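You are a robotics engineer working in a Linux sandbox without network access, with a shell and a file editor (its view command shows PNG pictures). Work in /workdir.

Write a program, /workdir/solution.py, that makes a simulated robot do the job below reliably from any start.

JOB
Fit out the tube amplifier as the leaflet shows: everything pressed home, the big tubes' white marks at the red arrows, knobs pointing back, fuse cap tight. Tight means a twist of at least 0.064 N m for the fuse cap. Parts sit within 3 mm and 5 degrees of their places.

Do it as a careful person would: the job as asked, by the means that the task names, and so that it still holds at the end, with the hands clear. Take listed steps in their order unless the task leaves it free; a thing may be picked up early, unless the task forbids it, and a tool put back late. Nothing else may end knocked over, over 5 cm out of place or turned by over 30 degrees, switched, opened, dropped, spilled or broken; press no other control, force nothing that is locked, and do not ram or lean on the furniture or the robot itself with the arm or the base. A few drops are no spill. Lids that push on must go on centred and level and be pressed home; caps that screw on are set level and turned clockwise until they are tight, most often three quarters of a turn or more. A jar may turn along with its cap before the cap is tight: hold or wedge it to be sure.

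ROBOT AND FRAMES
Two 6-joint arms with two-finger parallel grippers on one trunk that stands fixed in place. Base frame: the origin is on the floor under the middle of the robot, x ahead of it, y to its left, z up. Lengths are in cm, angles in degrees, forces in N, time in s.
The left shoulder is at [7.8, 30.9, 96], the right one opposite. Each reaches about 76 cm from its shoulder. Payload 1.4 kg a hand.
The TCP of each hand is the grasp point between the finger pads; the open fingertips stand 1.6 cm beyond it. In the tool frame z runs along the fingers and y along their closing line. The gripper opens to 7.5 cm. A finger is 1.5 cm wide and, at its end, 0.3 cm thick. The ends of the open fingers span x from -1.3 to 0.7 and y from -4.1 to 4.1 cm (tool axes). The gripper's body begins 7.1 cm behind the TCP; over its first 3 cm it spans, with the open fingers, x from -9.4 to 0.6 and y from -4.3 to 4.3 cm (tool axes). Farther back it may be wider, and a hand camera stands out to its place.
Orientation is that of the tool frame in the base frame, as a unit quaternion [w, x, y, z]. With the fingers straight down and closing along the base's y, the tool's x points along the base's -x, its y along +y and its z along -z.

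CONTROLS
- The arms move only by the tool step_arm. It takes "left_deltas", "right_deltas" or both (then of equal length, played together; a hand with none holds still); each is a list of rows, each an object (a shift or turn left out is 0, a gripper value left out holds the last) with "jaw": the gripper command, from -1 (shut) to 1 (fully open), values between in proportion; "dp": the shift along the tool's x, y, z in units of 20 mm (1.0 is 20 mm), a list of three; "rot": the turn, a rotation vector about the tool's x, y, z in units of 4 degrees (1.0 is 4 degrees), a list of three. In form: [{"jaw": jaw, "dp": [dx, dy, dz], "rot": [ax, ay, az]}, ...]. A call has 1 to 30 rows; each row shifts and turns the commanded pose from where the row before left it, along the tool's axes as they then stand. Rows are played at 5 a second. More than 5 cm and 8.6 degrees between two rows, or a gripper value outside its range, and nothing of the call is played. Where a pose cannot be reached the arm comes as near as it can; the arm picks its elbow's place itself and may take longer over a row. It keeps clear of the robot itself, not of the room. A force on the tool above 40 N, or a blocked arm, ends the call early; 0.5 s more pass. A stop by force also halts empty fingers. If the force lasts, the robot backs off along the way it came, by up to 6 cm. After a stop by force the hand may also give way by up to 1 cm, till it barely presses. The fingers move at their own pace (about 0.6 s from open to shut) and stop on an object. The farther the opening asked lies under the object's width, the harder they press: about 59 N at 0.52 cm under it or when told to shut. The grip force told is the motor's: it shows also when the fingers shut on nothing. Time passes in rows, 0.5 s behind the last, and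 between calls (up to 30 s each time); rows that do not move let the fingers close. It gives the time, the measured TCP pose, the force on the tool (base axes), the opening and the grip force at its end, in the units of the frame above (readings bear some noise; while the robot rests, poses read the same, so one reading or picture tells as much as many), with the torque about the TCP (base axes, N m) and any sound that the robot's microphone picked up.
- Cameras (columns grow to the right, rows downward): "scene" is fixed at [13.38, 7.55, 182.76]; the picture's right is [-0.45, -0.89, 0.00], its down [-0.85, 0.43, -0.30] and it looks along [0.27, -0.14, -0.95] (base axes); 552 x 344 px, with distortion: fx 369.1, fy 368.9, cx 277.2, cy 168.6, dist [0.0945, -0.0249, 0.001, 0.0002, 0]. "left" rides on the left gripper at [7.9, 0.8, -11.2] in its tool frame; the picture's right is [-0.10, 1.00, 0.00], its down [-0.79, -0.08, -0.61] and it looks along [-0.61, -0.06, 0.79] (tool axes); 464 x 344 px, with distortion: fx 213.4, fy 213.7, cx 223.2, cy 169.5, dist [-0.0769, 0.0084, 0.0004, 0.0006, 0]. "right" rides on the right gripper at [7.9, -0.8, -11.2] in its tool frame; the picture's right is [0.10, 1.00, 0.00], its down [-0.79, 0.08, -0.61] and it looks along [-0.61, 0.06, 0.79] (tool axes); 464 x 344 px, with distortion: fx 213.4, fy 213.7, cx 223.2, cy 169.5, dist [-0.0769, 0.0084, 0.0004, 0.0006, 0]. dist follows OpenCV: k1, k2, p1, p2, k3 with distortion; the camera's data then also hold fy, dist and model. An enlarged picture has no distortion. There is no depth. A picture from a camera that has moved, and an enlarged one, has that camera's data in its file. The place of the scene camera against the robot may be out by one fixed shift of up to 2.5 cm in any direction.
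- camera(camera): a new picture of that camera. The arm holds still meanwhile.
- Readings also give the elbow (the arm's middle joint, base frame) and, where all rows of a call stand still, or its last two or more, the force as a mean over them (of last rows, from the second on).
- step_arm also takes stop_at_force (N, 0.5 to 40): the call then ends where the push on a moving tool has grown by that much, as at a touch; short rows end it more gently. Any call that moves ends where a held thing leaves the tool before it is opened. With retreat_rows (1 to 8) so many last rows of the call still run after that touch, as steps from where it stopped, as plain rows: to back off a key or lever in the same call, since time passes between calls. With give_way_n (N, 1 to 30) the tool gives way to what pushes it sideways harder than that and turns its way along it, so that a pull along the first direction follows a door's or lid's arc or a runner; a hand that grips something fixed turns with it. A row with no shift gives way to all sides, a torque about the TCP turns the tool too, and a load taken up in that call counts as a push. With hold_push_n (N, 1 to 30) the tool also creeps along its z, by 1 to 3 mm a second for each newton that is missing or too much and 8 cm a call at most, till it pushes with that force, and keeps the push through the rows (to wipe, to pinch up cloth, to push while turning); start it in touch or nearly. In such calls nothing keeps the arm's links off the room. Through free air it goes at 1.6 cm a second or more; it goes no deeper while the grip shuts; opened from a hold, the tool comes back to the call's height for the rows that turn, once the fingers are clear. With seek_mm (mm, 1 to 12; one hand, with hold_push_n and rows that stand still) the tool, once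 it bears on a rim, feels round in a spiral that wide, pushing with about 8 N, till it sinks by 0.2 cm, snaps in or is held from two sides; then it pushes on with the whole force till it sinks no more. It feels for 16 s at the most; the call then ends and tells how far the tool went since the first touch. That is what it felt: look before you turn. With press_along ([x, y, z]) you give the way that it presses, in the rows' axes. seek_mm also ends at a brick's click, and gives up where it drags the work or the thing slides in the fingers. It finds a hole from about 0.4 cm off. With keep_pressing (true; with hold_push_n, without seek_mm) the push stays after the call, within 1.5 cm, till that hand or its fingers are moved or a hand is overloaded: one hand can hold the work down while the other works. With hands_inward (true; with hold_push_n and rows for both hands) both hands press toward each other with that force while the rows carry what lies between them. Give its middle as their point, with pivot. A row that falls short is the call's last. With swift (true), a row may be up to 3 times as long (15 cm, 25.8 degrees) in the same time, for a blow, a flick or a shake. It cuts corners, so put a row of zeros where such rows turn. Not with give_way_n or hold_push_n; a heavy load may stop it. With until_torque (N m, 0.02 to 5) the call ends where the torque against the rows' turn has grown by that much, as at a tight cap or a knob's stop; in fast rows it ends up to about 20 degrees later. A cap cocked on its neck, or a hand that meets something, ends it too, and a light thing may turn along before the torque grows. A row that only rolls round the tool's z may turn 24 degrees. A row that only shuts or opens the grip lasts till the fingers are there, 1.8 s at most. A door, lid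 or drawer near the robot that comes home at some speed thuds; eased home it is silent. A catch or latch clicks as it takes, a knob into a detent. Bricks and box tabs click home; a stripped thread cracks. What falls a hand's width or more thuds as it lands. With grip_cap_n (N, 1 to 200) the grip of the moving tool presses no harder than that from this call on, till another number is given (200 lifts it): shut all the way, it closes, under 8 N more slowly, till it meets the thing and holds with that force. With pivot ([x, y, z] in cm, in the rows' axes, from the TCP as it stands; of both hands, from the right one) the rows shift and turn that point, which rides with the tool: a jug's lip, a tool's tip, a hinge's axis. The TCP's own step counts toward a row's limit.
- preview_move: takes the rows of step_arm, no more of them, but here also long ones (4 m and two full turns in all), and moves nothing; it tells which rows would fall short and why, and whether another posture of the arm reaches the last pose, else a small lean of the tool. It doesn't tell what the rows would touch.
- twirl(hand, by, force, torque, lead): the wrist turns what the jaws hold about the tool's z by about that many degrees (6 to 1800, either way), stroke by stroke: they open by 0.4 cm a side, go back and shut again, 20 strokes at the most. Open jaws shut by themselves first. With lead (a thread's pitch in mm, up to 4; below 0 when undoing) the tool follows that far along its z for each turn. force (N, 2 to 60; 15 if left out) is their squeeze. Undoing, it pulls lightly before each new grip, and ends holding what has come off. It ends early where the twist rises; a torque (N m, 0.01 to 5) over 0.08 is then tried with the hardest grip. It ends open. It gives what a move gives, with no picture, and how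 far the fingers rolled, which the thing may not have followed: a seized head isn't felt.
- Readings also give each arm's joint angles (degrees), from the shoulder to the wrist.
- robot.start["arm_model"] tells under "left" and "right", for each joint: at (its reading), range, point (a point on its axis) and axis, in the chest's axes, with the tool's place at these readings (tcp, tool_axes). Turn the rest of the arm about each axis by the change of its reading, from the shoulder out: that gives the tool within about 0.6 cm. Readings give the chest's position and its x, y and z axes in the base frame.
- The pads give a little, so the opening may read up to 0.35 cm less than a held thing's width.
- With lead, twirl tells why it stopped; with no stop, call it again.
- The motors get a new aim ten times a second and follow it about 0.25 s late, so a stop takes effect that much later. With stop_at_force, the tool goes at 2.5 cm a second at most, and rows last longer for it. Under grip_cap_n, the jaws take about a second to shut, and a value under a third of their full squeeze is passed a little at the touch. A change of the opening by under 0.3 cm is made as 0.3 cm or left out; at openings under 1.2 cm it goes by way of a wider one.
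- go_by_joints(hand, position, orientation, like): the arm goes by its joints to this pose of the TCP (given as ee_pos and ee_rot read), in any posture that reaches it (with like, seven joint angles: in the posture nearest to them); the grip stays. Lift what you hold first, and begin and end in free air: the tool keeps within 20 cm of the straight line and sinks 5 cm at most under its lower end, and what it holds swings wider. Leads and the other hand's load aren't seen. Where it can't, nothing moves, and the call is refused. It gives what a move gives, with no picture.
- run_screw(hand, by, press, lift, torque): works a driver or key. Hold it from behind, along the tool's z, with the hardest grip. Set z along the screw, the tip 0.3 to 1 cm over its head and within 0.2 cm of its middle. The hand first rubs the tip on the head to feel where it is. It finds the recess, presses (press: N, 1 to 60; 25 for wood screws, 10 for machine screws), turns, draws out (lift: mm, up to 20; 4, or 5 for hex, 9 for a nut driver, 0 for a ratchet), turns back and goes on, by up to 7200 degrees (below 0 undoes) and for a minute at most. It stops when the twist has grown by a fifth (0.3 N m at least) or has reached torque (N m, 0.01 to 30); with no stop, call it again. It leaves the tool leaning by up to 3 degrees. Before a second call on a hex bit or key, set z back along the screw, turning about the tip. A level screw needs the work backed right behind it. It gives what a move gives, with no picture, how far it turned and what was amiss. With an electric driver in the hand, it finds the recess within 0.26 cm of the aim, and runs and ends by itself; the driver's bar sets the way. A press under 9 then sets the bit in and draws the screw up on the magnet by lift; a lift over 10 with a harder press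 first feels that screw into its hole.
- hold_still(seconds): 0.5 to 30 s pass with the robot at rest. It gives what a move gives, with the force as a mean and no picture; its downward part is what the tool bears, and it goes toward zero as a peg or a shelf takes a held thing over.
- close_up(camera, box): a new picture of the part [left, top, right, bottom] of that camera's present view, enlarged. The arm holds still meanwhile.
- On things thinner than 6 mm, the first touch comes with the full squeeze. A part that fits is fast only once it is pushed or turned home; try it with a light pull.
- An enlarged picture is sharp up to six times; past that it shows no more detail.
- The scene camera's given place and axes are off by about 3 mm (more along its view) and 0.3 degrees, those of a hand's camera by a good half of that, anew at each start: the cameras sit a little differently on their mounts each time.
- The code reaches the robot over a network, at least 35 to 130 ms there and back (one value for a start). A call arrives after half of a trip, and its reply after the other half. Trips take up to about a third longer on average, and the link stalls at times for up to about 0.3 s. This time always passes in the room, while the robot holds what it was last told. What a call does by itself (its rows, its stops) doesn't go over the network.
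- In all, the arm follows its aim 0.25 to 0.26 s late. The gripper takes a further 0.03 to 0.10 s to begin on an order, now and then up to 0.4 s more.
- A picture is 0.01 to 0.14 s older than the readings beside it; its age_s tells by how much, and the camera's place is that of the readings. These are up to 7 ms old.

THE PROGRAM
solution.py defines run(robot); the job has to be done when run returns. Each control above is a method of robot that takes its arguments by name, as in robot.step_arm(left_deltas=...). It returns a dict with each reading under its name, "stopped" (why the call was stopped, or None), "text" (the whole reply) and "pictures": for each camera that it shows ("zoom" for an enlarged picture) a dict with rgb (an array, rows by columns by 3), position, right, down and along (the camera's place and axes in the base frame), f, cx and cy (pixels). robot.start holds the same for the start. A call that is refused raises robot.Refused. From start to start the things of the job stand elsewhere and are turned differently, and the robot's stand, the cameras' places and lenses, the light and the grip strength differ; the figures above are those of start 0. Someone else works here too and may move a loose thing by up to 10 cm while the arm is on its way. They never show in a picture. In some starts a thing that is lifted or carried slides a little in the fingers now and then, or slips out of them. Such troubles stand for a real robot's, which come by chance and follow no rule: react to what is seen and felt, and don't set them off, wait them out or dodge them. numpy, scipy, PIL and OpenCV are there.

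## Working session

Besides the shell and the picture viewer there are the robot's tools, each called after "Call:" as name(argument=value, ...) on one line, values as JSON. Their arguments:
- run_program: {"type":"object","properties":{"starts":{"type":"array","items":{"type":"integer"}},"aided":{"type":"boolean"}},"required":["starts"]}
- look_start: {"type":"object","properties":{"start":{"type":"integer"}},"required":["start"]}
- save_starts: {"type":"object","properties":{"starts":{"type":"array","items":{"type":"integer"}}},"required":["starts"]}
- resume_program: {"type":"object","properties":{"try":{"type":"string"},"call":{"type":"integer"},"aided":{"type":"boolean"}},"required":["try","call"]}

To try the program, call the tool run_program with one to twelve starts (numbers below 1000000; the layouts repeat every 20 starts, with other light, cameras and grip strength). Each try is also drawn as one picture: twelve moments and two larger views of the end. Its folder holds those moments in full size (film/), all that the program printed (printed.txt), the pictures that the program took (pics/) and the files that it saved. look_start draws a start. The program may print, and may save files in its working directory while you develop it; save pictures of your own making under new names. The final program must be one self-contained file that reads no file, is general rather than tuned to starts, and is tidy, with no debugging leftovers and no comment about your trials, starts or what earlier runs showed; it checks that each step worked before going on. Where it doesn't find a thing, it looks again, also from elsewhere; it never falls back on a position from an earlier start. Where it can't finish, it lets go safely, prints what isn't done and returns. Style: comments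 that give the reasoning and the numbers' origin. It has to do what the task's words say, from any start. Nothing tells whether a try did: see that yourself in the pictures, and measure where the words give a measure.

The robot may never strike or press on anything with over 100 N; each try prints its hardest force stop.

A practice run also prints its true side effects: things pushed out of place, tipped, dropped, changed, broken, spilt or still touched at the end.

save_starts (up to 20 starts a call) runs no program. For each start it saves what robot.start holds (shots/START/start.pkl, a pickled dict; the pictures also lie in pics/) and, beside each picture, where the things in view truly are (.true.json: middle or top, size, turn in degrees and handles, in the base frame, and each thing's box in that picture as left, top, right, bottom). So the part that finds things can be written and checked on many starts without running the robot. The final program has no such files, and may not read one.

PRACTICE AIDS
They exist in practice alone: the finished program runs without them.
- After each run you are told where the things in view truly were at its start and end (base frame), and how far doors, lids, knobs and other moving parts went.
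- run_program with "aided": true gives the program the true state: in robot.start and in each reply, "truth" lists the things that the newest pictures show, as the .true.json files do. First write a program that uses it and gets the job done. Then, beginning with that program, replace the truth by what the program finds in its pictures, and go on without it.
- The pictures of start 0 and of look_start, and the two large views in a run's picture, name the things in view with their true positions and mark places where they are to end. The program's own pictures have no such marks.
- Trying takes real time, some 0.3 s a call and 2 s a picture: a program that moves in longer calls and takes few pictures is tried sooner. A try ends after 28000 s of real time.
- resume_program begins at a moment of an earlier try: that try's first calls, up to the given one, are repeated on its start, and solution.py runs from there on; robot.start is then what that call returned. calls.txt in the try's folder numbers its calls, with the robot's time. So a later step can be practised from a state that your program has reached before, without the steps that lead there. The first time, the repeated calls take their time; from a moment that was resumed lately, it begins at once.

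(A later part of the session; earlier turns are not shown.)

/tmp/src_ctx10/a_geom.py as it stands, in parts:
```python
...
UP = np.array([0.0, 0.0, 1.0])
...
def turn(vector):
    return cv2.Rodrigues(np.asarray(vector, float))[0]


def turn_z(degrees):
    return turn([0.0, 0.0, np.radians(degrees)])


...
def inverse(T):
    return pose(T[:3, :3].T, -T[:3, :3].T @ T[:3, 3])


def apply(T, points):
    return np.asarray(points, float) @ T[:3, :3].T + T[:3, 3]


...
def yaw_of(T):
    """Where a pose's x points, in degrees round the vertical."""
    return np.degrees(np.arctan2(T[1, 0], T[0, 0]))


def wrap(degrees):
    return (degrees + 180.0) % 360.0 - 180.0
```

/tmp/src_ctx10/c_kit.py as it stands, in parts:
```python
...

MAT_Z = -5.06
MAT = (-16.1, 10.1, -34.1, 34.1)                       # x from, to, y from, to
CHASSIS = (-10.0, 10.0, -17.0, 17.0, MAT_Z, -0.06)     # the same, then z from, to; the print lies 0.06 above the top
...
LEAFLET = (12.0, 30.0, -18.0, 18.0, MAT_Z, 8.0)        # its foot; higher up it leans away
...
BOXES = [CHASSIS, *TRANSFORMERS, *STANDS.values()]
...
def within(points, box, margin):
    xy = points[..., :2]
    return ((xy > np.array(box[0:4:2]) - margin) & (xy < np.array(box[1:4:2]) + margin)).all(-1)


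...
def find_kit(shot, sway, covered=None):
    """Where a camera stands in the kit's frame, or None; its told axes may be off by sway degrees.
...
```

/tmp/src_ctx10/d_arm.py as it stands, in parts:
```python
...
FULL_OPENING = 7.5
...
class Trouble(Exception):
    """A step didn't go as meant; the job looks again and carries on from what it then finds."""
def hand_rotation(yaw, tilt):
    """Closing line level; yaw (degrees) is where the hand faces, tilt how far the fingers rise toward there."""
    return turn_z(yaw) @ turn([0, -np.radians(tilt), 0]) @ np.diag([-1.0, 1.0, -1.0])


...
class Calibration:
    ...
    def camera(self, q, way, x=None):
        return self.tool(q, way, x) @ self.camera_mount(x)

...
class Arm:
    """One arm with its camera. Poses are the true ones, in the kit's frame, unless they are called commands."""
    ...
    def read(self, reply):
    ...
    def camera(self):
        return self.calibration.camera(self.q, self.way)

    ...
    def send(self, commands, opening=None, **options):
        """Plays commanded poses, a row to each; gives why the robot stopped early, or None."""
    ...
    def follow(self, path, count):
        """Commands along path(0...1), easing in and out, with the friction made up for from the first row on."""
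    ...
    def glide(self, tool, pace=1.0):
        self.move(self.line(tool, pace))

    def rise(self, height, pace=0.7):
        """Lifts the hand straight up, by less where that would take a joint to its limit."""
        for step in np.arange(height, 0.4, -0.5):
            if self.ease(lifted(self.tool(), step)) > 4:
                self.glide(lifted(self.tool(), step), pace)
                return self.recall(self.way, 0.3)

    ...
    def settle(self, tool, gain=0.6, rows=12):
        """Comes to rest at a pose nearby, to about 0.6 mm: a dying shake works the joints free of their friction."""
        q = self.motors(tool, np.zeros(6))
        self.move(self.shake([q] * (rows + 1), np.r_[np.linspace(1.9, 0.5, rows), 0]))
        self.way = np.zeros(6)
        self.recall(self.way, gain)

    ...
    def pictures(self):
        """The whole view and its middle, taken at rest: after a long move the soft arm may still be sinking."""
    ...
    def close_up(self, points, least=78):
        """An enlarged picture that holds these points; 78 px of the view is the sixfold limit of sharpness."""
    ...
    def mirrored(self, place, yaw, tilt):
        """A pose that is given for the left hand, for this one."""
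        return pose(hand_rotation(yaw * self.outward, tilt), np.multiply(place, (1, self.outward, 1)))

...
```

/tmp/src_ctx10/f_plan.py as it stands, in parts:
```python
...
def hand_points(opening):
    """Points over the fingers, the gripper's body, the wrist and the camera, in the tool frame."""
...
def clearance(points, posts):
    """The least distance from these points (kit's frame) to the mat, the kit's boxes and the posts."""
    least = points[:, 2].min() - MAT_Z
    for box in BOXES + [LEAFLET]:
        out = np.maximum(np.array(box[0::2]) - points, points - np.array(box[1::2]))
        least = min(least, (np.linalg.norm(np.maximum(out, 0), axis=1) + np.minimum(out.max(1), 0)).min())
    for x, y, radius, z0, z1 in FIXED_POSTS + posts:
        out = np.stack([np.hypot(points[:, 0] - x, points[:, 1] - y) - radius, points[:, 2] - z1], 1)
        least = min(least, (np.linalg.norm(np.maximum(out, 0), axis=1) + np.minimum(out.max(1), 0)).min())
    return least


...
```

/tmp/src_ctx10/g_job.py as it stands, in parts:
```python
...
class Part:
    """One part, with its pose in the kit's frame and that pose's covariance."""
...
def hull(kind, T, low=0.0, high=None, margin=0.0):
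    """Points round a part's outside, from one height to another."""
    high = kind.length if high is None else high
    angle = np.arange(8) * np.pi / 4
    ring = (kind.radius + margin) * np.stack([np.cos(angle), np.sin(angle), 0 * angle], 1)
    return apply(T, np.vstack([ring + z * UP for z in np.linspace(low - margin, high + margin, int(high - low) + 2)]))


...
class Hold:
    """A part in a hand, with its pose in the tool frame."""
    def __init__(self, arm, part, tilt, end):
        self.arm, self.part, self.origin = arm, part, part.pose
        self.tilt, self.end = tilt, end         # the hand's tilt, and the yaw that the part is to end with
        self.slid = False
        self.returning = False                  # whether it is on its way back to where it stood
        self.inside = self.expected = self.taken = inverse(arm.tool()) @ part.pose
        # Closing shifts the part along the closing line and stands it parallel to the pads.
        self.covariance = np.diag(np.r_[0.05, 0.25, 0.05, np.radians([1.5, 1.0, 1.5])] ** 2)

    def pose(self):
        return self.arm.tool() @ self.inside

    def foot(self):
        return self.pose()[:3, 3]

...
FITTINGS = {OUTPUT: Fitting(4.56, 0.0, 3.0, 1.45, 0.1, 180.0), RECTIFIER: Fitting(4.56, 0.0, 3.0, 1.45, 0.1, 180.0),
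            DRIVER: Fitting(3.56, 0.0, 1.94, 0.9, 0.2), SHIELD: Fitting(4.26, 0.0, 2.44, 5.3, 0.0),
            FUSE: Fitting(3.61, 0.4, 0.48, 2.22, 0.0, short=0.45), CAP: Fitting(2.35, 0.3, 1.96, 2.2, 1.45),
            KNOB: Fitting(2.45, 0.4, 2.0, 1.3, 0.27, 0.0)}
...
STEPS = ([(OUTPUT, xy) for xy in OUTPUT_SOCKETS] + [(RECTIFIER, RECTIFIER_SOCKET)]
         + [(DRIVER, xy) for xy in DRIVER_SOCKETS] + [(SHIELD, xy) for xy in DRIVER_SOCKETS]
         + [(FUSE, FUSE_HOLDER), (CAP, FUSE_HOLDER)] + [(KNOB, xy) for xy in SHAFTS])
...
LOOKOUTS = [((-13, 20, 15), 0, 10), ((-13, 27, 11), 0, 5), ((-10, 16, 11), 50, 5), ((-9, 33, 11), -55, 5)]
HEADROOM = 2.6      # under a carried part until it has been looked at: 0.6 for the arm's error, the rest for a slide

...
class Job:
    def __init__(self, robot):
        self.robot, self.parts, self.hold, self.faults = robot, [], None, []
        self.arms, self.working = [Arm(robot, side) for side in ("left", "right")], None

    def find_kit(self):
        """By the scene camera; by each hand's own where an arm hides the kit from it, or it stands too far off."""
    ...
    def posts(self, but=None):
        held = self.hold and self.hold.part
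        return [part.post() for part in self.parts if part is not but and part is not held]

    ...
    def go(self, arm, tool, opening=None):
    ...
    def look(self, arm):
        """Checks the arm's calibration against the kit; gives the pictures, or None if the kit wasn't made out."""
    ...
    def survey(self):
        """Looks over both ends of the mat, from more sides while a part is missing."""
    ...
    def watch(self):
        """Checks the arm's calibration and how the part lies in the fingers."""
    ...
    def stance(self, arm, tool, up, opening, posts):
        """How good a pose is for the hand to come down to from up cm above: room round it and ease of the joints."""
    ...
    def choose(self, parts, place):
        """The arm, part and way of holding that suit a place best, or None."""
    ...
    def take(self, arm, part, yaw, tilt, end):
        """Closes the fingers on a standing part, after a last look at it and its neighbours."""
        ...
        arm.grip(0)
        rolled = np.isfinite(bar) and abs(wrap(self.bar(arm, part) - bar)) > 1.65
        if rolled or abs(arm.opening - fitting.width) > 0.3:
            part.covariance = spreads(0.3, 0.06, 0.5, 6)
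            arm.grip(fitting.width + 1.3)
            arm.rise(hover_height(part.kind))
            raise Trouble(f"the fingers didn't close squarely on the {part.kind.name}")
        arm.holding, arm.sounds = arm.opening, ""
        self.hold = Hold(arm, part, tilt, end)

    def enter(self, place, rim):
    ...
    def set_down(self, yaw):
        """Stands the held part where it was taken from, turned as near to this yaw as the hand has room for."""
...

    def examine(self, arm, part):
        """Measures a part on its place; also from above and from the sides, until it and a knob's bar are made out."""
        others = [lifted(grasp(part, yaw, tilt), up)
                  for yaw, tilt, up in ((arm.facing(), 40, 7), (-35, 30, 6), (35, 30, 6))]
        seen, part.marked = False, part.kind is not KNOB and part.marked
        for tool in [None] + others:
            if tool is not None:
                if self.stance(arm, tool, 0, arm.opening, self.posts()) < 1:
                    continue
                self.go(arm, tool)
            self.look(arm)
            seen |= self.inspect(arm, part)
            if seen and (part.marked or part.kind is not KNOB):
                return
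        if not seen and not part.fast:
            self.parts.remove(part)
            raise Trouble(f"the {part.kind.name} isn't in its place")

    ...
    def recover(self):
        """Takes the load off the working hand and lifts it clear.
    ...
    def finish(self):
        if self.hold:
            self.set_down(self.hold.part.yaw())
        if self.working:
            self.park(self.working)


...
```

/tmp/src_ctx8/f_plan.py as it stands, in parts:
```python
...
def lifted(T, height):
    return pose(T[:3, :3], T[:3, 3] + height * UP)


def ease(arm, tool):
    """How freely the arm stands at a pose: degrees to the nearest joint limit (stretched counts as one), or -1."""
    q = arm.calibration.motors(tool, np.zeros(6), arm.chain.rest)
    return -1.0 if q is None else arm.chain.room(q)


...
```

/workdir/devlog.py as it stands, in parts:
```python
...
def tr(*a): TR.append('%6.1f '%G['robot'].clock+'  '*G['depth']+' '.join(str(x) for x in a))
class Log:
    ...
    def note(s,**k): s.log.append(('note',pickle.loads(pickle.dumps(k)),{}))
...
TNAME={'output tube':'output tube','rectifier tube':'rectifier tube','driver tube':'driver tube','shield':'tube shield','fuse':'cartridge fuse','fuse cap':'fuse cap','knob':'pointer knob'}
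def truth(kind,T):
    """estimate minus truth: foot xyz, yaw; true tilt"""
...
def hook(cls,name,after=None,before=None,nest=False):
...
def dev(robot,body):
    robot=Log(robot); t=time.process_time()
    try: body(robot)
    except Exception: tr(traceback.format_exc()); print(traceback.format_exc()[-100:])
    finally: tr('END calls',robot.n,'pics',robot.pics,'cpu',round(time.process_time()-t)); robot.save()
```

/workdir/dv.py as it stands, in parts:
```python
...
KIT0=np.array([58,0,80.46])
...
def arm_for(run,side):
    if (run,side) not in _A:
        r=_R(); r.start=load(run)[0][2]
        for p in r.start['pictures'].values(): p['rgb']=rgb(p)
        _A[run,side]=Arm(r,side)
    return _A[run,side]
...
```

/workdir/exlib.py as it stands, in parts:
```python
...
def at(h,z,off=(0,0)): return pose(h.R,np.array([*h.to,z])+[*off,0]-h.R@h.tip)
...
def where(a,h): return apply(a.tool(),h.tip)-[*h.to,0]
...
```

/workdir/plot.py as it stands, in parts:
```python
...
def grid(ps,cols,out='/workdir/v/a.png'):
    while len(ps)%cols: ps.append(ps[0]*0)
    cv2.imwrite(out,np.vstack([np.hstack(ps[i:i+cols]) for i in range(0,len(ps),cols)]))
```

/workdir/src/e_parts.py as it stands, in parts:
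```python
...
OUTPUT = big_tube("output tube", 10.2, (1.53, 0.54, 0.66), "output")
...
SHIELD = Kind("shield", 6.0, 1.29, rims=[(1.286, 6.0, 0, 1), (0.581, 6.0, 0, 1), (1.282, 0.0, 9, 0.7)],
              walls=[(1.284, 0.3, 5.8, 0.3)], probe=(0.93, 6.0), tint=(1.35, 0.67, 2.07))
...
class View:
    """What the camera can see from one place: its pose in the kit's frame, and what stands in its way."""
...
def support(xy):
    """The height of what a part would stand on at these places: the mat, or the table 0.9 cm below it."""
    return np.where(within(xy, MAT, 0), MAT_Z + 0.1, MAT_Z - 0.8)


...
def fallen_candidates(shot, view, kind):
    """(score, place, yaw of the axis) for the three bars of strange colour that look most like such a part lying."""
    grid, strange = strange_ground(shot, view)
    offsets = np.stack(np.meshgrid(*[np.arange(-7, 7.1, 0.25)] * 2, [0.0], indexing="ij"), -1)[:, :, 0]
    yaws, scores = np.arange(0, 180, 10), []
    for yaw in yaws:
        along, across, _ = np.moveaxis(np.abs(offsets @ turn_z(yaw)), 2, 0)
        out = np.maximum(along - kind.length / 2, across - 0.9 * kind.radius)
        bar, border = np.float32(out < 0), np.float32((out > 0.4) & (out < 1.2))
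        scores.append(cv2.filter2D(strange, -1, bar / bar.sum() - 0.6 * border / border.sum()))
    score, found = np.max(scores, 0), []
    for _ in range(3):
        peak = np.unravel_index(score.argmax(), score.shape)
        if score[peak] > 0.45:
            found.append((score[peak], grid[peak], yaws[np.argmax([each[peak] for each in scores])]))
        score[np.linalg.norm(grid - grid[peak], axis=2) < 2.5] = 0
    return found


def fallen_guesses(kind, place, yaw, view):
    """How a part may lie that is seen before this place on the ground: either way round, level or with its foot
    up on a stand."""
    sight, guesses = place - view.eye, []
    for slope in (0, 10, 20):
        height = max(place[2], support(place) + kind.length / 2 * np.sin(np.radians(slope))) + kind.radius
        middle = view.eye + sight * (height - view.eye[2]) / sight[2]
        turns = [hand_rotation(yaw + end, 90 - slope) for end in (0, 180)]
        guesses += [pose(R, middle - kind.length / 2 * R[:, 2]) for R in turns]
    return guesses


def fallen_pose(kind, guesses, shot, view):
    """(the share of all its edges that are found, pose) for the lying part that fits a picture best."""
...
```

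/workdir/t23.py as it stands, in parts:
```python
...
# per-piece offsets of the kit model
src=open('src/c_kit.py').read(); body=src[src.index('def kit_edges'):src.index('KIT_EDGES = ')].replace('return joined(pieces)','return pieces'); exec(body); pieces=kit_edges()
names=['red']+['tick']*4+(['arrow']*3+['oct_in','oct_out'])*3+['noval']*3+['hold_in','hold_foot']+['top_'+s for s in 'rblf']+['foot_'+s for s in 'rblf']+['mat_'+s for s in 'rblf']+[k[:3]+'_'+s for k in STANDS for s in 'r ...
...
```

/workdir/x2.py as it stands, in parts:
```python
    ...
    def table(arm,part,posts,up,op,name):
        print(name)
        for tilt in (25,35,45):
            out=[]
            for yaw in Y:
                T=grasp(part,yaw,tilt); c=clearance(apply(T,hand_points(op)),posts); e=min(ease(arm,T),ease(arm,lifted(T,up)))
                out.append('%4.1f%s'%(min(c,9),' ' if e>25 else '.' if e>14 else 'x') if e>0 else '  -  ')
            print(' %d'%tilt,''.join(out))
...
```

```bash
cd /workdir; python3 - <<'E'
s=open('src/e_parts.py').read()
s=s.replace('''"""(score, place, yaw of the axis) for the three''','''"""(place, yaw of the axis) for the three''')
s=s.replace("found.append((score[peak], grid[peak], yaws","found.append((grid[peak], yaws")
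s=s.replace('''    """How a part may lie that is seen before this place on the ground: either way round, level or with its foot
    up on a stand."""''','''    """How a part may lie that is seen before this place on the ground: level, or with its foot up on a stand.
    Only one whose foot points away from the robot can be stood up, and that is how they topple from the fingers."""''')
s=s.replace("turns = [hand_rotation(yaw + end, 90 - slope) for end in (0, 180)]","turns = [hand_rotation(top, 90 - slope) for top in (yaw, yaw + 180) if abs(wrap(top)) > 75]")
open('src/e_parts.py','w').write(s)
s=open('src/f_plan.py').read()
s=s.replace('''    """The least distance from these points (kit's frame) to the mat, the kit's boxes and the posts."""
    least = points[:, 2].min() - MAT_Z
    for box in BOXES + [LEAFLET]:''','''    """The least distance from these points (kit's frame) to the table, the mat, the kit's boxes and the posts."""
    least = points[:, 2].min() - TABLE_Z
    for box in BOXES + [LEAFLET, (*MAT, TABLE_Z, MAT_Z)]:''')
open('src/f_plan.py','w').write(s)
s=open('src/c_kit.py').read()
s=s.replace("MAT_Z = -5.06\n","MAT_Z, TABLE_Z = -5.06, -5.96\n")
open('src/c_kit.py','w').write(s)
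s=open('src/e_parts.py').read()
s=s.replace('''the mat, or the table 0.9 cm below it."""
    return np.where(within(xy, MAT, 0), MAT_Z + 0.1, MAT_Z - 0.8)''','''the mat or the table."""
    return np.where(within(xy, MAT, 0), MAT_Z, TABLE_Z) + 0.1''')
open('src/e_parts.py','w').write(s)

s=open('src/g_job.py').read()
s=s.replace('''        self.arms, self.working = [Arm(robot, side) for side in ("left", "right")], None
''','''        self.arms, self.working = [Arm(robot, side) for side in ("left", "right")], None
        self.last = None        # the latest hold on a standing part, also when it is over
''')
s=s.replace('''        self.hold = Hold(arm, part, tilt, end)
''','''        self.hold = self.last = Hold(arm, part, tilt, end)
''')
new='''    def find_fallen(self, arm, kind):
        """The pose that best fits such a part lying on its side. True ones reach 0.75 from one lookout or another."""
        found = [(0.7, None)]
        for lookout in LOOKOUTS + [EDGE_LOOKOUT]:
            self.go(arm, arm.mirrored(*lookout), FULL_OPENING)
            shots = self.look(arm) or arm.pictures()
            view = View(arm.camera(), self.posts(), arm.covered)
            for place, yaw in fallen_candidates(shots[0], view, kind):
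                guesses = fallen_guesses(kind, place, yaw, view)
                found.append(fallen_pose(kind, guesses, arm.close_up(hull(kind, guesses[0], margin=0.8)), view))
        return max(found, key=lambda entry: entry[0])[1]

    def pick_up(self, arm, kind, T):
        """Takes a lying part lightly from above, the hand facing its foot, at the height that it is always held at."""
        fitting = FITTINGS[kind]

        def way():
            point, yaw = apply(T, fitting.grip * UP), np.degrees(np.arctan2(-T[1, 2], -T[0, 2]))
            point[2] = max(point[2], support(point) + 2.1)      # the fingertips reach 1.75 cm below the TCP
            tools = [pose(hand_rotation(yaw, tilt), point) for tilt in (30, 20, 10, 0)]
            free = [tool for tool in tools if self.stance(arm, tool, 4, fitting.width + 1.6, self.posts()) > 0]
            if not free:
                raise Trouble(f"the {kind.name} lies where the fingers can't get at it")
            return free[0]

        for _ in range(2):
            self.go(arm, lifted(way(), 4), fitting.width + 1.6)
            self.look(arm)
            view = View(arm.camera(), self.posts(), arm.covered)
            share, T = fallen_pose(kind, [T], arm.close_up(hull(kind, T, margin=0.8)), view)
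            if share < 0.6:
                raise Trouble(f"the {kind.name} doesn't lie where it seemed to")
        arm.glide(way())
        arm.settle(way(), rows=8)
        arm.grip(0, 12)
        if abs(arm.opening - fitting.width) > 0.3:
            raise Trouble(f"the fingers didn't close squarely on the {kind.name}")
        arm.holding = arm.opening
        self.parts.append(Part(kind, T))
        self.hold = Hold(arm, self.parts[-1], 25, 0)
        arm.rise(4, 0.6)

    def swing_up(self):
        """Swings a lying part upright in the fingers. The wrist hasn't the room to do that, so the part's foot is
        leant on the chassis's front and the hand goes over it in an arc."""
        hold, arm, kind = self.hold, self.hold.arm, self.hold.part.kind
        grip = FITTINGS[kind].grip
        pivot, down = apply(hold.inside, grip * UP), hand_rotation(0, 0) @ -hold.inside[:3, 2]
        first = np.arctan2(-down[2], down[0])

        def tool(t, back=0.0):
            angle, R = first + t * (np.pi / 2 - first), hand_rotation(0, hold.tilt * t ** 2)
            reach = grip * np.cos(angle) + kind.radius * np.sin(angle) ** 2 + back
            return pose(R, (CHASSIS[0] - reach, 5 * arm.outward, grip * np.sin(angle) - 2.4 + 0.5 * t) - R @ pivot)

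        self.go(arm, tool(0, 1.5))
        self.look(arm)
        arm.glide(tool(0, 0.3), 0.5)
        arm.send(arm.follow(lambda t: tool(t, -0.3 * (1 - t)), 20))
        arm.settle(tool(1), rows=8)
        self.look(arm)
        upright = pose(None, (CHASSIS[0] - kind.radius, *apply(arm.tool(), pivot - 0)[1:] - [0, grip]))
        hold.inside = hold.expected = hold.taken = inverse(arm.tool()) @ upright
        hold.covariance = np.diag(np.r_[0.3, 0.1, 0.3, np.radians([2, 6, 2])] ** 2)
        arm.glide(tool(1, 2), 0.5)
        arm.grip(0)
        arm.holding = arm.opening

    def rescue(self):
        """Stands the part that was last in hand where it was taken from, if it has fallen and lies on its side."""
        last, kind = self.last, self.last.part.kind
        T = self.find_fallen(last.arm, kind)
        if T is None:
            raise Trouble(f"the {kind.name} has fallen and isn't to be seen")
        self.pick_up(last.arm, kind, T)
        self.swing_up()
        self.hold.origin = last.origin
        self.watch()
        facing = last.origin @ inverse(last.taken)
        self.set_down(self.hold.part.yaw() * 0 + np.degrees(np.arctan2(-facing[0, 1], facing[1, 1])))

    def examine(self, arm, part):'''
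s=s.replace("    def examine(self, arm, part):",new)
s=s.replace("HEADROOM = 2.6 ","EDGE_LOOKOUT = ((-20, 27, 11), 0, 0)     # for what has fallen toward the table's edge\nHEADROOM = 2.6 ")
open('src/g_job.py','w').write(s)
E
cat > x15.py <<'E'
# topples parts on purpose, then rescues them
exec_src=None
def topple(job,kind,rng,spread=30,lean=27):
    place=[xy for k,xy in STEPS if k is kind][0]
    loose=[p for p in job.loose(kind) if p.pose[2,2]>.9]; part=loose[rng.integers(len(loose))]
    c=job.choose([part],place) or job.choose(loose,place); arm,part=c[:2]
    job.take(*c); hold=job.hold; arm.rise(3.2,0.6)
    d=arm.facing()+180+rng.uniform(-spread,spread); axis=np.cross(UP,turn_z(d)[:,0]); foot=hold.foot()
    for f in (1,.8,.6,.4):
        T=pose(None,foot)@pose(turn(np.radians(lean*f)*axis))@pose(None,-foot)@arm.tool()
        if arm.ease(T)>6 and clearance(apply(T,hand_points(arm.opening+2)),job.posts())>.3: break
    arm.glide(T,.6); arm.grip(arm.opening+2); job.hold=None; job.parts.remove(part); arm.rise(6)
    tr('TOPPLED',kind.name,'dir %.0f'%wrap(d),f,tt(kind))
def tt(kind): return [(tuple(np.round(np.array(t['centre'])-KIT0,1).tolist()),t['yaw'],t['tilt']) for t in G['robot'].last.get('truth') or [] if t['name']==TNAME[kind.name]]
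def ls(kind,T): return 'c %s top-yaw %.0f tilt %.0f %s'%(apply(T,[0,0,kind.length/2]),np.degrees(np.arctan2(T[1,2],T[0,2])),np.degrees(np.arccos(T[2,2])),truth(kind,T))
def _fp(r,kind,guesses,shot,view):
    G['robot'].note(tag='fallen',camera=view.camera,kind=kind.name,pose=r[1],posts=view.posts,clock=G['robot'].clock,side=G['job'].working.side,opening=G['job'].working.opening)
    if r[0]>.6 or len(guesses)==1: tr('fallen %.2f'%r[0],ls(kind,r[1]))
hook(None,'fallen_pose',_fp)
hook(Job,'pick_up',lambda r,j,arm,kind,T:tr('picked',arm.opening,ls(kind,j.hold.pose())))
hook(Job,'swing_up',lambda r,j:tr('swung',j.hold.arm.opening,ls(j.hold.part.kind,j.hold.pose())))
hook(Job,'rescue',lambda r,j:tr('RESCUED',tt(j.last.part.kind)))
_su=Job.swing_up
def _s(j):
    G['sw']=1
    try: _su(j)
    finally: G['sw']=0
Job.swing_up=_s
hook(Arm,'send',lambda r,a,*x,**k:G.get('sw') and tr('  sw',a.tool()[:3,3],'F',a.force,a.opening,truth(G['job'].hold.part.kind,G['job'].hold.pose())))
def body(robot):
    job=Job(robot); G['job']=job; G['place']=(0,0); job.find_kit(); job.survey()
    rng=np.random.default_rng(int(abs(robot.start['left_ee_pos'][0])*1000))
    for kind in PLAN:
        try:
            topple(job,kind,rng); job.rescue()
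        except (Trouble,TypeError) as e:
            tr('no',e); job.recover()
            if job.hold: break
    job.finish()
PLAN=(SHIELD,OUTPUT)
def run(robot): dev(robot,body)
E
./build.sh x15.py; python3 - <<'E'
exec(open('/workdir/dv.py').read())
a=arm_for('047_start64','right'); a.calibration.place(pose(None,KIT0),1,1,1)
for side in ('right','left'):
    a=arm_for('047_start64',side); a.calibration.place(pose(None,KIT0),1,1,1)
    for tilt in (-20,-10,0,10,25):
        print(side,tilt,[round(a.ease(pose(hand_rotation(0,tilt),(x,5*a.outward,z)))) for x,z in ((-16,-2),(-14,0),(-11,3))])
E
```

```text
right -20 [-1, -1, -1]
right -10 [14, 1, -1]
right 0 [31, 24, 7]
right 10 [46, 40, 29]
right 25 [67, 62, 54]
left -20 [-1, -1, -1]
left -10 [14, 1, -1]
left 0 [31, 24, 7]
left 10 [46, 40, 29]
left 25 [68, 62, 54]
```

```bash
cd /workdir; python3 - <<'E'
s=open('src/g_job.py').read()
s=s.replace('''        facing = last.origin @ inverse(last.taken)
        self.set_down(self.hold.part.yaw() * 0 + np.degrees(np.arctan2(-facing[0, 1], facing[1, 1])))
''','''        self.set_down(yaw_of(self.hold.pose()) + last.facing - last.arm.facing())
''')
s=s.replace('''        self.arm, self.part, self.origin = arm, part, part.pose
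''','''        self.arm, self.part = arm, part
        self.origin, self.facing = part.pose, arm.facing()      # where it was taken, and with which yaw of the hand
''')
s=s.replace("self.hold = Hold(arm, self.parts[-1], 25, 0)","self.hold = Hold(arm, self.parts[-1], self.last.tilt, 0)")
s=s.replace("pivot - 0)","pivot)")
open('src/g_job.py','w').write(s)
E
./build.sh x15.py
```

```text
(no output)
```

Call:
run_program(starts=[64,65], aided=true)

```text
start 64: the program ran to its end; ended at 158 s after 158 calls; force stops 0; side effects: ta shield on the floor; picture: runs/048_start64/film.png
truly, at the start (base frame, cm): rectifier tube middle [53.0, 30.0, 79.6], turned -55.0 degrees; output tube middle [45.5, 22.5, 80.7], turned -140.0 degrees; output tube middle [45.5, 30.0, 80.7], turned -70.0 degrees; driver tube middle [59.5, -21.5, 78.6], turned -90.0 degrees; driver tube middle [59.5, -26.7, 78.6], turned -90.0 degrees; driver tube middle [59.5, -31.9, 78.6], turned -90.0 degrees; tube shield middle [52.0, -21.1, 78.4], turned -90.0 degrees; tube shield middle [52.0, -26.7, 78.4], turned -90.0 degrees; tube shield middle [52.0, -32.3, 78.4], turned -90.0 degrees; fuse cap middle [60.0, 24.0, 76.6], turned -90.0 degrees; pointer knob middle [43.7, -12.8, 76.4], turned -65.0 degrees; pointer knob middle [43.7, -18.6, 76.4], turned -130.0 degrees; pointer knob middle [43.7, -24.4, 76.4], turned -25.0 degrees; pointer knob middle [43.7, -30.2, 76.4], turned -105.0 degrees
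truly, at the end (base frame, cm): cartridge fuse middle [53.5, 21.5, 77.0], turned -90.0 degrees; rectifier tube middle [53.0, 30.0, 79.6], turned -55.0 degrees; output tube middle [45.4, 25.7, 81.3], turned -147.0 degrees; output tube middle [45.4, 30.4, 80.9], turned -70.0 degrees; driver tube middle [59.5, -21.5, 78.6], turned -90.0 degrees; driver tube middle [59.5, -26.7, 78.6], turned -90.0 degrees; driver tube middle [59.5, -31.9, 78.6], turned -90.0 degrees; tube shield middle [52.0, -21.1, 78.4], turned -90.0 degrees; tube shield middle [52.0, -26.7, 78.4], turned -90.0 degrees; tube shield middle [49.0, -66.1, 1.8], turned 115.0 degrees; fuse cap middle [60.0, 24.0, 76.6], turned -90.0 degrees; pointer knob middle [43.7, -12.8, 76.4], turned -65.0 degrees; pointer knob middle [43.7, -18.6, 76.4], turned -130.0 degrees; pointer knob middle [43.7, -24.4, 76.4], turned -25.0 degrees; pointer knob middle [43.7, -30.2, 76.4], turned -105.0 degrees

start 65: the program ran to its end; ended at 148 s after 141 calls; force stops 0; side effects: none; picture: runs/048_start65/film.png
truly, at the start (base frame, cm): cartridge fuse middle [53.5, 21.5, 77.0], turned -90.0 degrees; rectifier tube middle [53.0, 30.0, 79.6], turned -55.0 degrees; output tube middle [45.5, 22.5, 80.7], turned -140.0 degrees; output tube middle [45.5, 30.0, 80.7], turned -70.0 degrees; driver tube middle [59.5, -21.5, 78.6], turned -90.0 degrees; driver tube middle [59.5, -26.7, 78.6], turned -90.0 degrees; driver tube middle [59.5, -31.9, 78.6], turned -90.0 degrees; tube shield middle [52.0, -21.1, 78.4], turned -90.0 degrees; tube shield middle [52.0, -26.7, 78.4], turned -90.0 degrees; tube shield middle [52.0, -32.3, 78.4], turned -90.0 degrees; fuse cap middle [60.0, 24.0, 76.6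], turned -90.0 degrees; pointer knob middle [43.7, -12.8, 76.4], turned -65.0 degrees; pointer knob middle [43.7, -18.6, 76.4], turned -130.0 degrees; pointer knob middle [43.7, -24.4, 76.4], turned -25.0 degrees; pointer knob middle [43.7, -30.2, 76.4], turned -105.0 degrees; amplifier kit board middle [55.0, 0.0, 75.7], turned -90.0 degrees
truly, at the end (base frame, cm): cartridge fuse middle [53.5, 21.5, 77.0], turned -90.0 degrees; rectifier tube middle [53.0, 30.0, 79.6], turned -55.0 degrees; output tube middle [45.5, 22.5, 80.7], turned -140.0 degrees; output tube middle [45.5, 30.0, 80.7], turned -70.0 degrees; driver tube middle [59.5, -21.5, 78.6], turned -90.0 degrees; driver tube middle [59.5, -26.7, 78.6], turned -90.0 degrees; driver tube middle [59.5, -31.9, 78.6], turned -90.0 degrees; tube shield middle [52.0, -21.1, 78.4], turned -90.0 degrees; tube shield middle [47.9, -26.9, 76.7], turned -87.0 degrees; tube shield middle [52.0, -32.3, 78.4], turned -90.0 degrees; fuse cap middle [60.0, 24.0, 76.6], turned -90.0 degrees; pointer knob middle [43.7, -12.8, 76.4], turned -65.0 degrees; pointer knob middle [43.7, -18.6, 76.4], turned -130.0 degrees; pointer knob middle [43.7, -24.4, 76.4], turned -25.0 degrees; pointer knob middle [43.7, -30.2, 76.4], turned -105.0 degrees
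```

```bash
cd /workdir; for s in 64 65; do grep -v inspect runs/048_start$s/trace.txt | cut -c1-200; done
```

```text
   0.0 survey right ((-13, 20, 15), 0, 10)
   4.6 look True sh 0.94/661 inn [ 0.59 -0.63 -0.06  0.49 -0.78 -3.24]
   4.6 survey right ((-13, 27, 11), 0, 5)
  13.2 survey left ((-13, 20, 15), 0, 10)
  25.5 look True sh 0.91/759 inn [ 0.8  -0.75  0.01  1.3  -1.61 -1.16]
  25.5 survey left ((-13, 27, 11), 0, 5)
  32.0 choose ('[ -6.04 -32.37  -4.97] y0.0 t0.0', 'right', (10, 45, np.float64(0.004807927037526904)))
  47.5 look True sh 0.79/236 inn [-0.02  0.17  0.25  0.21  0.02  0.04]
  52.6 look True sh 0.66/139 inn [-0.07 -0.1   0.01 -0.1   0.07 -0.08]
  54.3 taken 2.44 inside [2.95 0.01 3.  ]
  62.8 !! 69 None thud 
  62.8 TOPPLED shield dir 168 1 [((-6.0, -21.1, -2.0), -90.0, 0), ((-6.0, -26.7, -2.0), -90.0, 0), ((-9.0, -66.1, -78.6), 115.0, 90)]
  69.4 fallen 0.64 c [-15.92  -0.84  -3.4 ] top-yaw 88 tilt 97 err [-9.92 20.26 -1.44] tyaw -90.0 tilt 0
  69.4 fallen 0.69 c [-15.8   -2.92  -3.82] top-yaw 88 tilt 95 err [-9.8  18.18 -1.86] tyaw -90.0 tilt 0
  74.3 fallen 0.62 c [-16.55 -51.67  -4.21] top-yaw -180 tilt 90 err [-10.55 -24.97  -2.25] tyaw -90.0 tilt 0
  74.3 fallen 0.79 c [-23.23 -51.25  -3.97] top-yaw -178 tilt 92 err [-17.23 -24.55  -2.01] tyaw -90.0 tilt 0
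  90.2 fallen 0.26 c [-22.68 -51.07  -3.86] top-yaw -179 tilt 100 err [-16.68 -24.37  -1.9 ] tyaw -90.0 tilt 0
  90.2 TROUBLE pick_up the shield doesn't lie where it seemed to
  90.2 no the shield doesn't lie where it seemed to
  90.2 RECOVER
  93.9 choose ('[-12.49  22.5   -4.78] y130.9 t0.1', 'left', (-70, 35, 180.0))
 102.2 look True sh 0.68/429 inn [-0.46 -0.18  0.13  0.24 -0.27  0.  ]
 118.4 taken 3.17 inside [2.61 0.05 3.84]
 126.2 TOPPLED output tube dir 80 0.4 [((-12.6, 25.7, 0.9), -147.0, 36), ((-12.6, 30.4, 0.5), -70.0, 7)]
 150.3 TROUBLE rescue the output tube has fallen and isn't to be seen
 150.3 no the output tube has fallen and isn't to be seen
 150.3 RECOVER
 158.2 END calls 158 pics 116 cpu 42
   0.0 survey right ((-13, 20, 15), 0, 10)
   4.5 look True sh 0.93/724 inn [-1.86 -0.55  1.18  0.16  0.27 -1.4 ]
   4.5 survey right ((-13, 27, 11), 0, 5)
  13.6 survey left ((-13, 20, 15), 0, 10)
  24.1 look True sh 0.93/858 inn [-1.84 -0.37  1.78 -1.15 -3.34 -0.38]
  24.1 survey left ((-13, 27, 11), 0, 5)
  31.0 choose ('[ -6.04 -26.67  -4.93] y-0.0 t0.0', 'right', (0, 40, np.float64(-0.006172220161779647)))
  45.7 look True sh 0.92/242 inn [-0.25  0.06  0.21  0.28  0.1   0.11]
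  51.0 look True sh 0.57/87 inn [-0.06  0.08  0.02 -0.04  0.11  0.09]
  61.2 taken 2.39 inside [2.82 0.   3.21]
  69.7 TOPPLED shield dir -176 1 [((-6.0, -21.1, -2.0), -90.0, 0), ((-10.5, -27.0, -3.7), -87.0, 90), ((-6.0, -32.3, -2.0), -90.0, 0)]
  73.0 fallen 0.92 c [-10.44 -26.99  -3.72] top-yaw -177 tilt 91 err [ 0.06  0.01 -0.06] tyaw -87.0 tilt 90
  73.0 fallen 0.62 c [-15.95   0.96  -3.36] top-yaw 87 tilt 100 err [-9.95 22.06 -1.4 ] tyaw -90.0 tilt 0
  76.4 fallen 0.88 c [-10.46 -26.99  -3.64] top-yaw -177 tilt 90 err [0.04 0.01 0.02] tyaw -87.0 tilt 90
  76.4 fallen 0.62 c [-15.9   -0.71  -3.4 ] top-yaw 87 tilt 99 err [-9.9  20.39 -1.44] tyaw -90.0 tilt 0
  81.3 fallen 0.75 c [-17.69 -50.44  -3.39] top-yaw -173 tilt 94 err [-11.69 -18.14  -1.43] tyaw -90.0 tilt 0
  87.6 fallen 0.96 c [-10.49 -27.03  -3.58] top-yaw -177 tilt 90 err [ 0.01 -0.03  0.08] tyaw -87.0 tilt 90
  92.2 fallen 0.90 c [-10.44 -26.97  -3.66] top-yaw -177 tilt 90 err [ 0.06  0.03 -0.  ] tyaw -87.0 tilt 90
  96.1 fallen 0.95 c [-10.41 -26.98  -3.69] top-yaw -177 tilt 90 err [ 0.09  0.02 -0.03] tyaw -87.0 tilt 90
  97.6 fallen 0.96 c [-10.41 -26.98  -3.7 ] top-yaw -177 tilt 90 err [ 0.09  0.02 -0.04] tyaw -87.0 tilt 90
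 108.1 picked 2.44 c [-10.34 -26.99   0.28] top-yaw -177 tilt 90 err [0.06 0.01 0.04] tyaw -87.0 tilt 90
 113.3   sw [-14.82  -4.94   0.39] F [-0.2  1.7  0.5] 2.44 err [-0.11  0.14  0.15] tyaw -90.0 tilt 60
 115.0   sw [-14.02  -4.76   0.21] F [-2.2 -1.4 -0.5] 2.44 err [-0.12 -0.08  0.06] tyaw -90.0 tilt 60
 119.9   sw [-13.96  -5.47   1.41] F [-2.3  0.6 -0.6] 2.44 err [ 0.3  -0.28  0.35] tyaw -88.0 tilt 84
 122.3   sw [-13.9   -5.5    1.49] F [-3.   1.2 -1. ] 2.44 err [ 0.36 -0.29  0.35] tyaw -88.0 tilt 84
 122.3 RESYNC [-0.66 -0.22 -1.06 -4.75  2.31 -0.08]
 124.4   sw [-12.67  -5.12   3.51] F [-2.8 -0.1  0.7] 2.44 err [ 2.29 -0.23 -0.67] tyaw -90.0 tilt 58
 125.4   sw [-12.63  -5.11   3.55] F [-2.5 -1.6  0.3] 2.39 err [ 2.34 -0.23 -0.63] tyaw -90.0 tilt 57
 125.4 swung 2.39 c [-9.56 -5.33  2.01] top-yaw -168 tilt 8 err [ 2.34 -0.23 -0.63] tyaw -90.0 tilt 57
 125.4 TROUBLE watch the shield can't be made out in the fingers
 125.4 no the shield can't be made out in the fingers
 125.4 RECOVER
 128.0  aim [-7.22 -4.65  0.27] F [-1.3 -0.8  0.8]
 129.6 RESYNC [ 0.78  0.63 -0.59  6.26 -2.46  0.71]
 133.5 watch sh 0.59/57 [None, 0.59] SLID [5.8, 0.3] - [ -5.81 -26.14  -1.14] y-1.0 t15.4 err [ 3.04  0.09 -0.19] tyaw -86.0 tilt 49 | raw [-0.    0.    0.   -0.01  0.   -0.03]
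 140.5  aim [ -6.06 -26.48  -4.92] F [ 0.  -0.2 -1. ]
 147.6 END calls 141 pics 99 cpu 35
```

```bash
cd /workdir; python3 - <<'E'
s=open('src/g_job.py').read()
a=s.index("        def tool(t, back=0.0):"); b=s.index("    def rescue")
s=s[:a]+'''        def tool(t, back=0.0):
            angle, R = first + t * (np.pi / 2 - first), hand_rotation(0, hold.tilt * t ** 4)
            reach = grip * np.cos(angle) + kind.radius * np.sin(angle) ** 2 + back
            return pose(R, (CHASSIS[0] - reach, 5 * arm.outward, grip * np.sin(angle) - 3.2 + t) - R @ pivot)

        self.go(arm, tool(0, 1.5))
        self.look(arm)
        arm.grip(0, 4)
        arm.send(arm.follow(lambda t: tool(t, -0.6 * (1 - t)), 20))
        arm.settle(tool(1), rows=8)
        self.look(arm)
        upright = pose(None, (CHASSIS[0] - kind.radius, *apply(arm.tool(), pivot)[1:] - [0, grip]))
        hold.inside = hold.expected = hold.taken = inverse(arm.tool()) @ upright
        hold.covariance = np.diag(np.r_[0.3, 0.1, 0.3, np.radians([2, 6, 2])] ** 2)
        arm.grip(0)
        arm.holding = arm.opening
        arm.glide(tool(1, 2), 0.5)

'''+s[b:]
s=s.replace("        arm.grip(0, 12)\n","        arm.grip(0)\n")
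open('src/g_job.py','w').write(s)
s=open('x15.py').read()
s=s.replace("loose=[p for p in job.loose(kind) if p.pose[2,2]>.9];","loose=[p for p in job.loose(kind) if p.pose[2,2]>.9 and p.pose[1,3]>(26 if kind is OUTPUT else -30)];")
s=s.replace("PLAN=(SHIELD,OUTPUT)","PLAN=(SHIELD,OUTPUT,SHIELD)")
s=s.replace("def body(robot):",'''_fo=Arm.follow
def _f(a,path,count):
    c=_fo(a,path,count)
    if G.get('sw') and count==20:
        for i in range(0,16,4): a.send(c[i:i+4])
        return c[16:]
    return c
Arm.follow=_f
def body(robot):''')
open('x15.py','w').write(s)
E
./build.sh x15.py
```

```text
(no output)
```

Call:
run_program(starts=[64,65], aided=true)

```text
start 64: the program ran to its end; ended at 264 s after 242 calls; force stops 0; side effects: ta output on the floor; picture: runs/049_start64/film.png
truly, at the start (base frame, cm): rectifier tube middle [53.0, 30.0, 79.6], turned -55.0 degrees; output tube middle [45.5, 22.5, 80.7], turned -140.0 degrees; output tube middle [45.5, 30.0, 80.7], turned -70.0 degrees; driver tube middle [59.5, -21.5, 78.6], turned -90.0 degrees; driver tube middle [59.5, -26.7, 78.6], turned -90.0 degrees; driver tube middle [59.5, -31.9, 78.6], turned -90.0 degrees; tube shield middle [52.0, -21.1, 78.4], turned -90.0 degrees; tube shield middle [52.0, -26.7, 78.4], turned -90.0 degrees; tube shield middle [52.0, -32.3, 78.4], turned -90.0 degrees; fuse cap middle [60.0, 24.0, 76.6], turned -90.0 degrees; pointer knob middle [43.7, -12.8, 76.4], turned -65.0 degrees; pointer knob middle [43.7, -18.6, 76.4], turned -130.0 degrees; pointer knob middle [43.7, -24.4, 76.4], turned -25.0 degrees; pointer knob middle [43.7, -30.2, 76.4], turned -105.0 degrees
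truly, at the end (base frame, cm): cartridge fuse middle [53.5, 21.5, 77.0], turned -90.0 degrees; rectifier tube middle [53.0, 30.0, 79.6], turned -55.0 degrees; output tube middle [45.5, 22.5, 80.7], turned -140.0 degrees; output tube middle [18.3, 29.8, 2.1], turned -105.0 degrees; driver tube middle [59.5, -21.5, 78.6], turned -90.0 degrees; driver tube middle [59.5, -26.7, 78.6], turned -90.0 degrees; driver tube middle [59.5, -31.9, 78.6], turned -90.0 degrees; tube shield middle [48.1, -19.5, 76.7], turned -111.0 degrees; tube shield middle [52.0, -26.6, 78.4], turned -100.0 degrees; tube shield middle [52.0, -32.3, 78.4], turned -90.0 degrees; fuse cap middle [60.0, 24.0, 76.6], turned -90.0 degrees; pointer knob middle [43.7, -12.8, 76.4], turned -65.0 degrees; pointer knob middle [43.7, -18.6, 76.4], turned -130.0 degrees; pointer knob middle [43.7, -24.4, 76.4], turned -25.0 degrees; pointer knob middle [43.7, -30.2, 76.4], turned -105.0 degrees

start 65: the program ran to its end; ended at 309 s after 280 calls; force stops 0; side effects: ta output on the floor; picture: runs/049_start65/film.png
truly, at the start (base frame, cm): cartridge fuse middle [53.5, 21.5, 77.0], turned -90.0 degrees; rectifier tube middle [53.0, 30.0, 79.6], turned -55.0 degrees; output tube middle [45.5, 22.5, 80.7], turned -140.0 degrees; output tube middle [45.5, 30.0, 80.7], turned -70.0 degrees; driver tube middle [59.5, -21.5, 78.6], turned -90.0 degrees; driver tube middle [59.5, -26.7, 78.6], turned -90.0 degrees; driver tube middle [59.5, -31.9, 78.6], turned -90.0 degrees; tube shield middle [52.0, -21.1, 78.4], turned -90.0 degrees; tube shield middle [52.0, -26.7, 78.4], turned -90.0 degrees; tube shield middle [52.0, -32.3, 78.4], turned -90.0 degrees; fuse cap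 middle [60.0, 24.0, 76.6], turned -90.0 degrees; pointer knob middle [43.7, -12.8, 76.4], turned -65.0 degrees; pointer knob middle [43.7, -18.6, 76.4], turned -130.0 degrees; pointer knob middle [43.7, -24.4, 76.4], turned -25.0 degrees; pointer knob middle [43.7, -30.2, 76.4], turned -105.0 degrees; amplifier kit board middle [55.0, 0.0, 75.7], turned -90.0 degrees
truly, at the end (base frame, cm): cartridge fuse middle [53.5, 21.5, 77.0], turned -90.0 degrees; rectifier tube middle [53.0, 30.0, 79.6], turned -55.0 degrees; output tube middle [45.5, 22.5, 80.7], turned -140.0 degrees; output tube middle [17.6, 28.0, 2.1], turned 108.0 degrees; driver tube middle [59.5, -21.5, 78.6], turned -90.0 degrees; driver tube middle [59.5, -26.7, 78.6], turned -90.0 degrees; driver tube middle [59.5, -31.9, 78.6], turned -90.0 degrees; tube shield middle [51.8, -21.1, 78.4], turned -90.0 degrees; tube shield middle [48.5, -26.8, 76.7], turned -90.0 degrees; tube shield middle [52.0, -32.3, 78.4], turned -90.0 degrees; fuse cap middle [60.0, 24.0, 76.6], turned -90.0 degrees; pointer knob middle [43.7, -12.8, 76.4], turned -65.0 degrees; pointer knob middle [43.7, -18.6, 76.4], turned -130.0 degrees; pointer knob middle [43.7, -24.4, 76.4], turned -25.0 degrees; pointer knob middle [43.7, -30.2, 76.4], turned -105.0 degrees
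```

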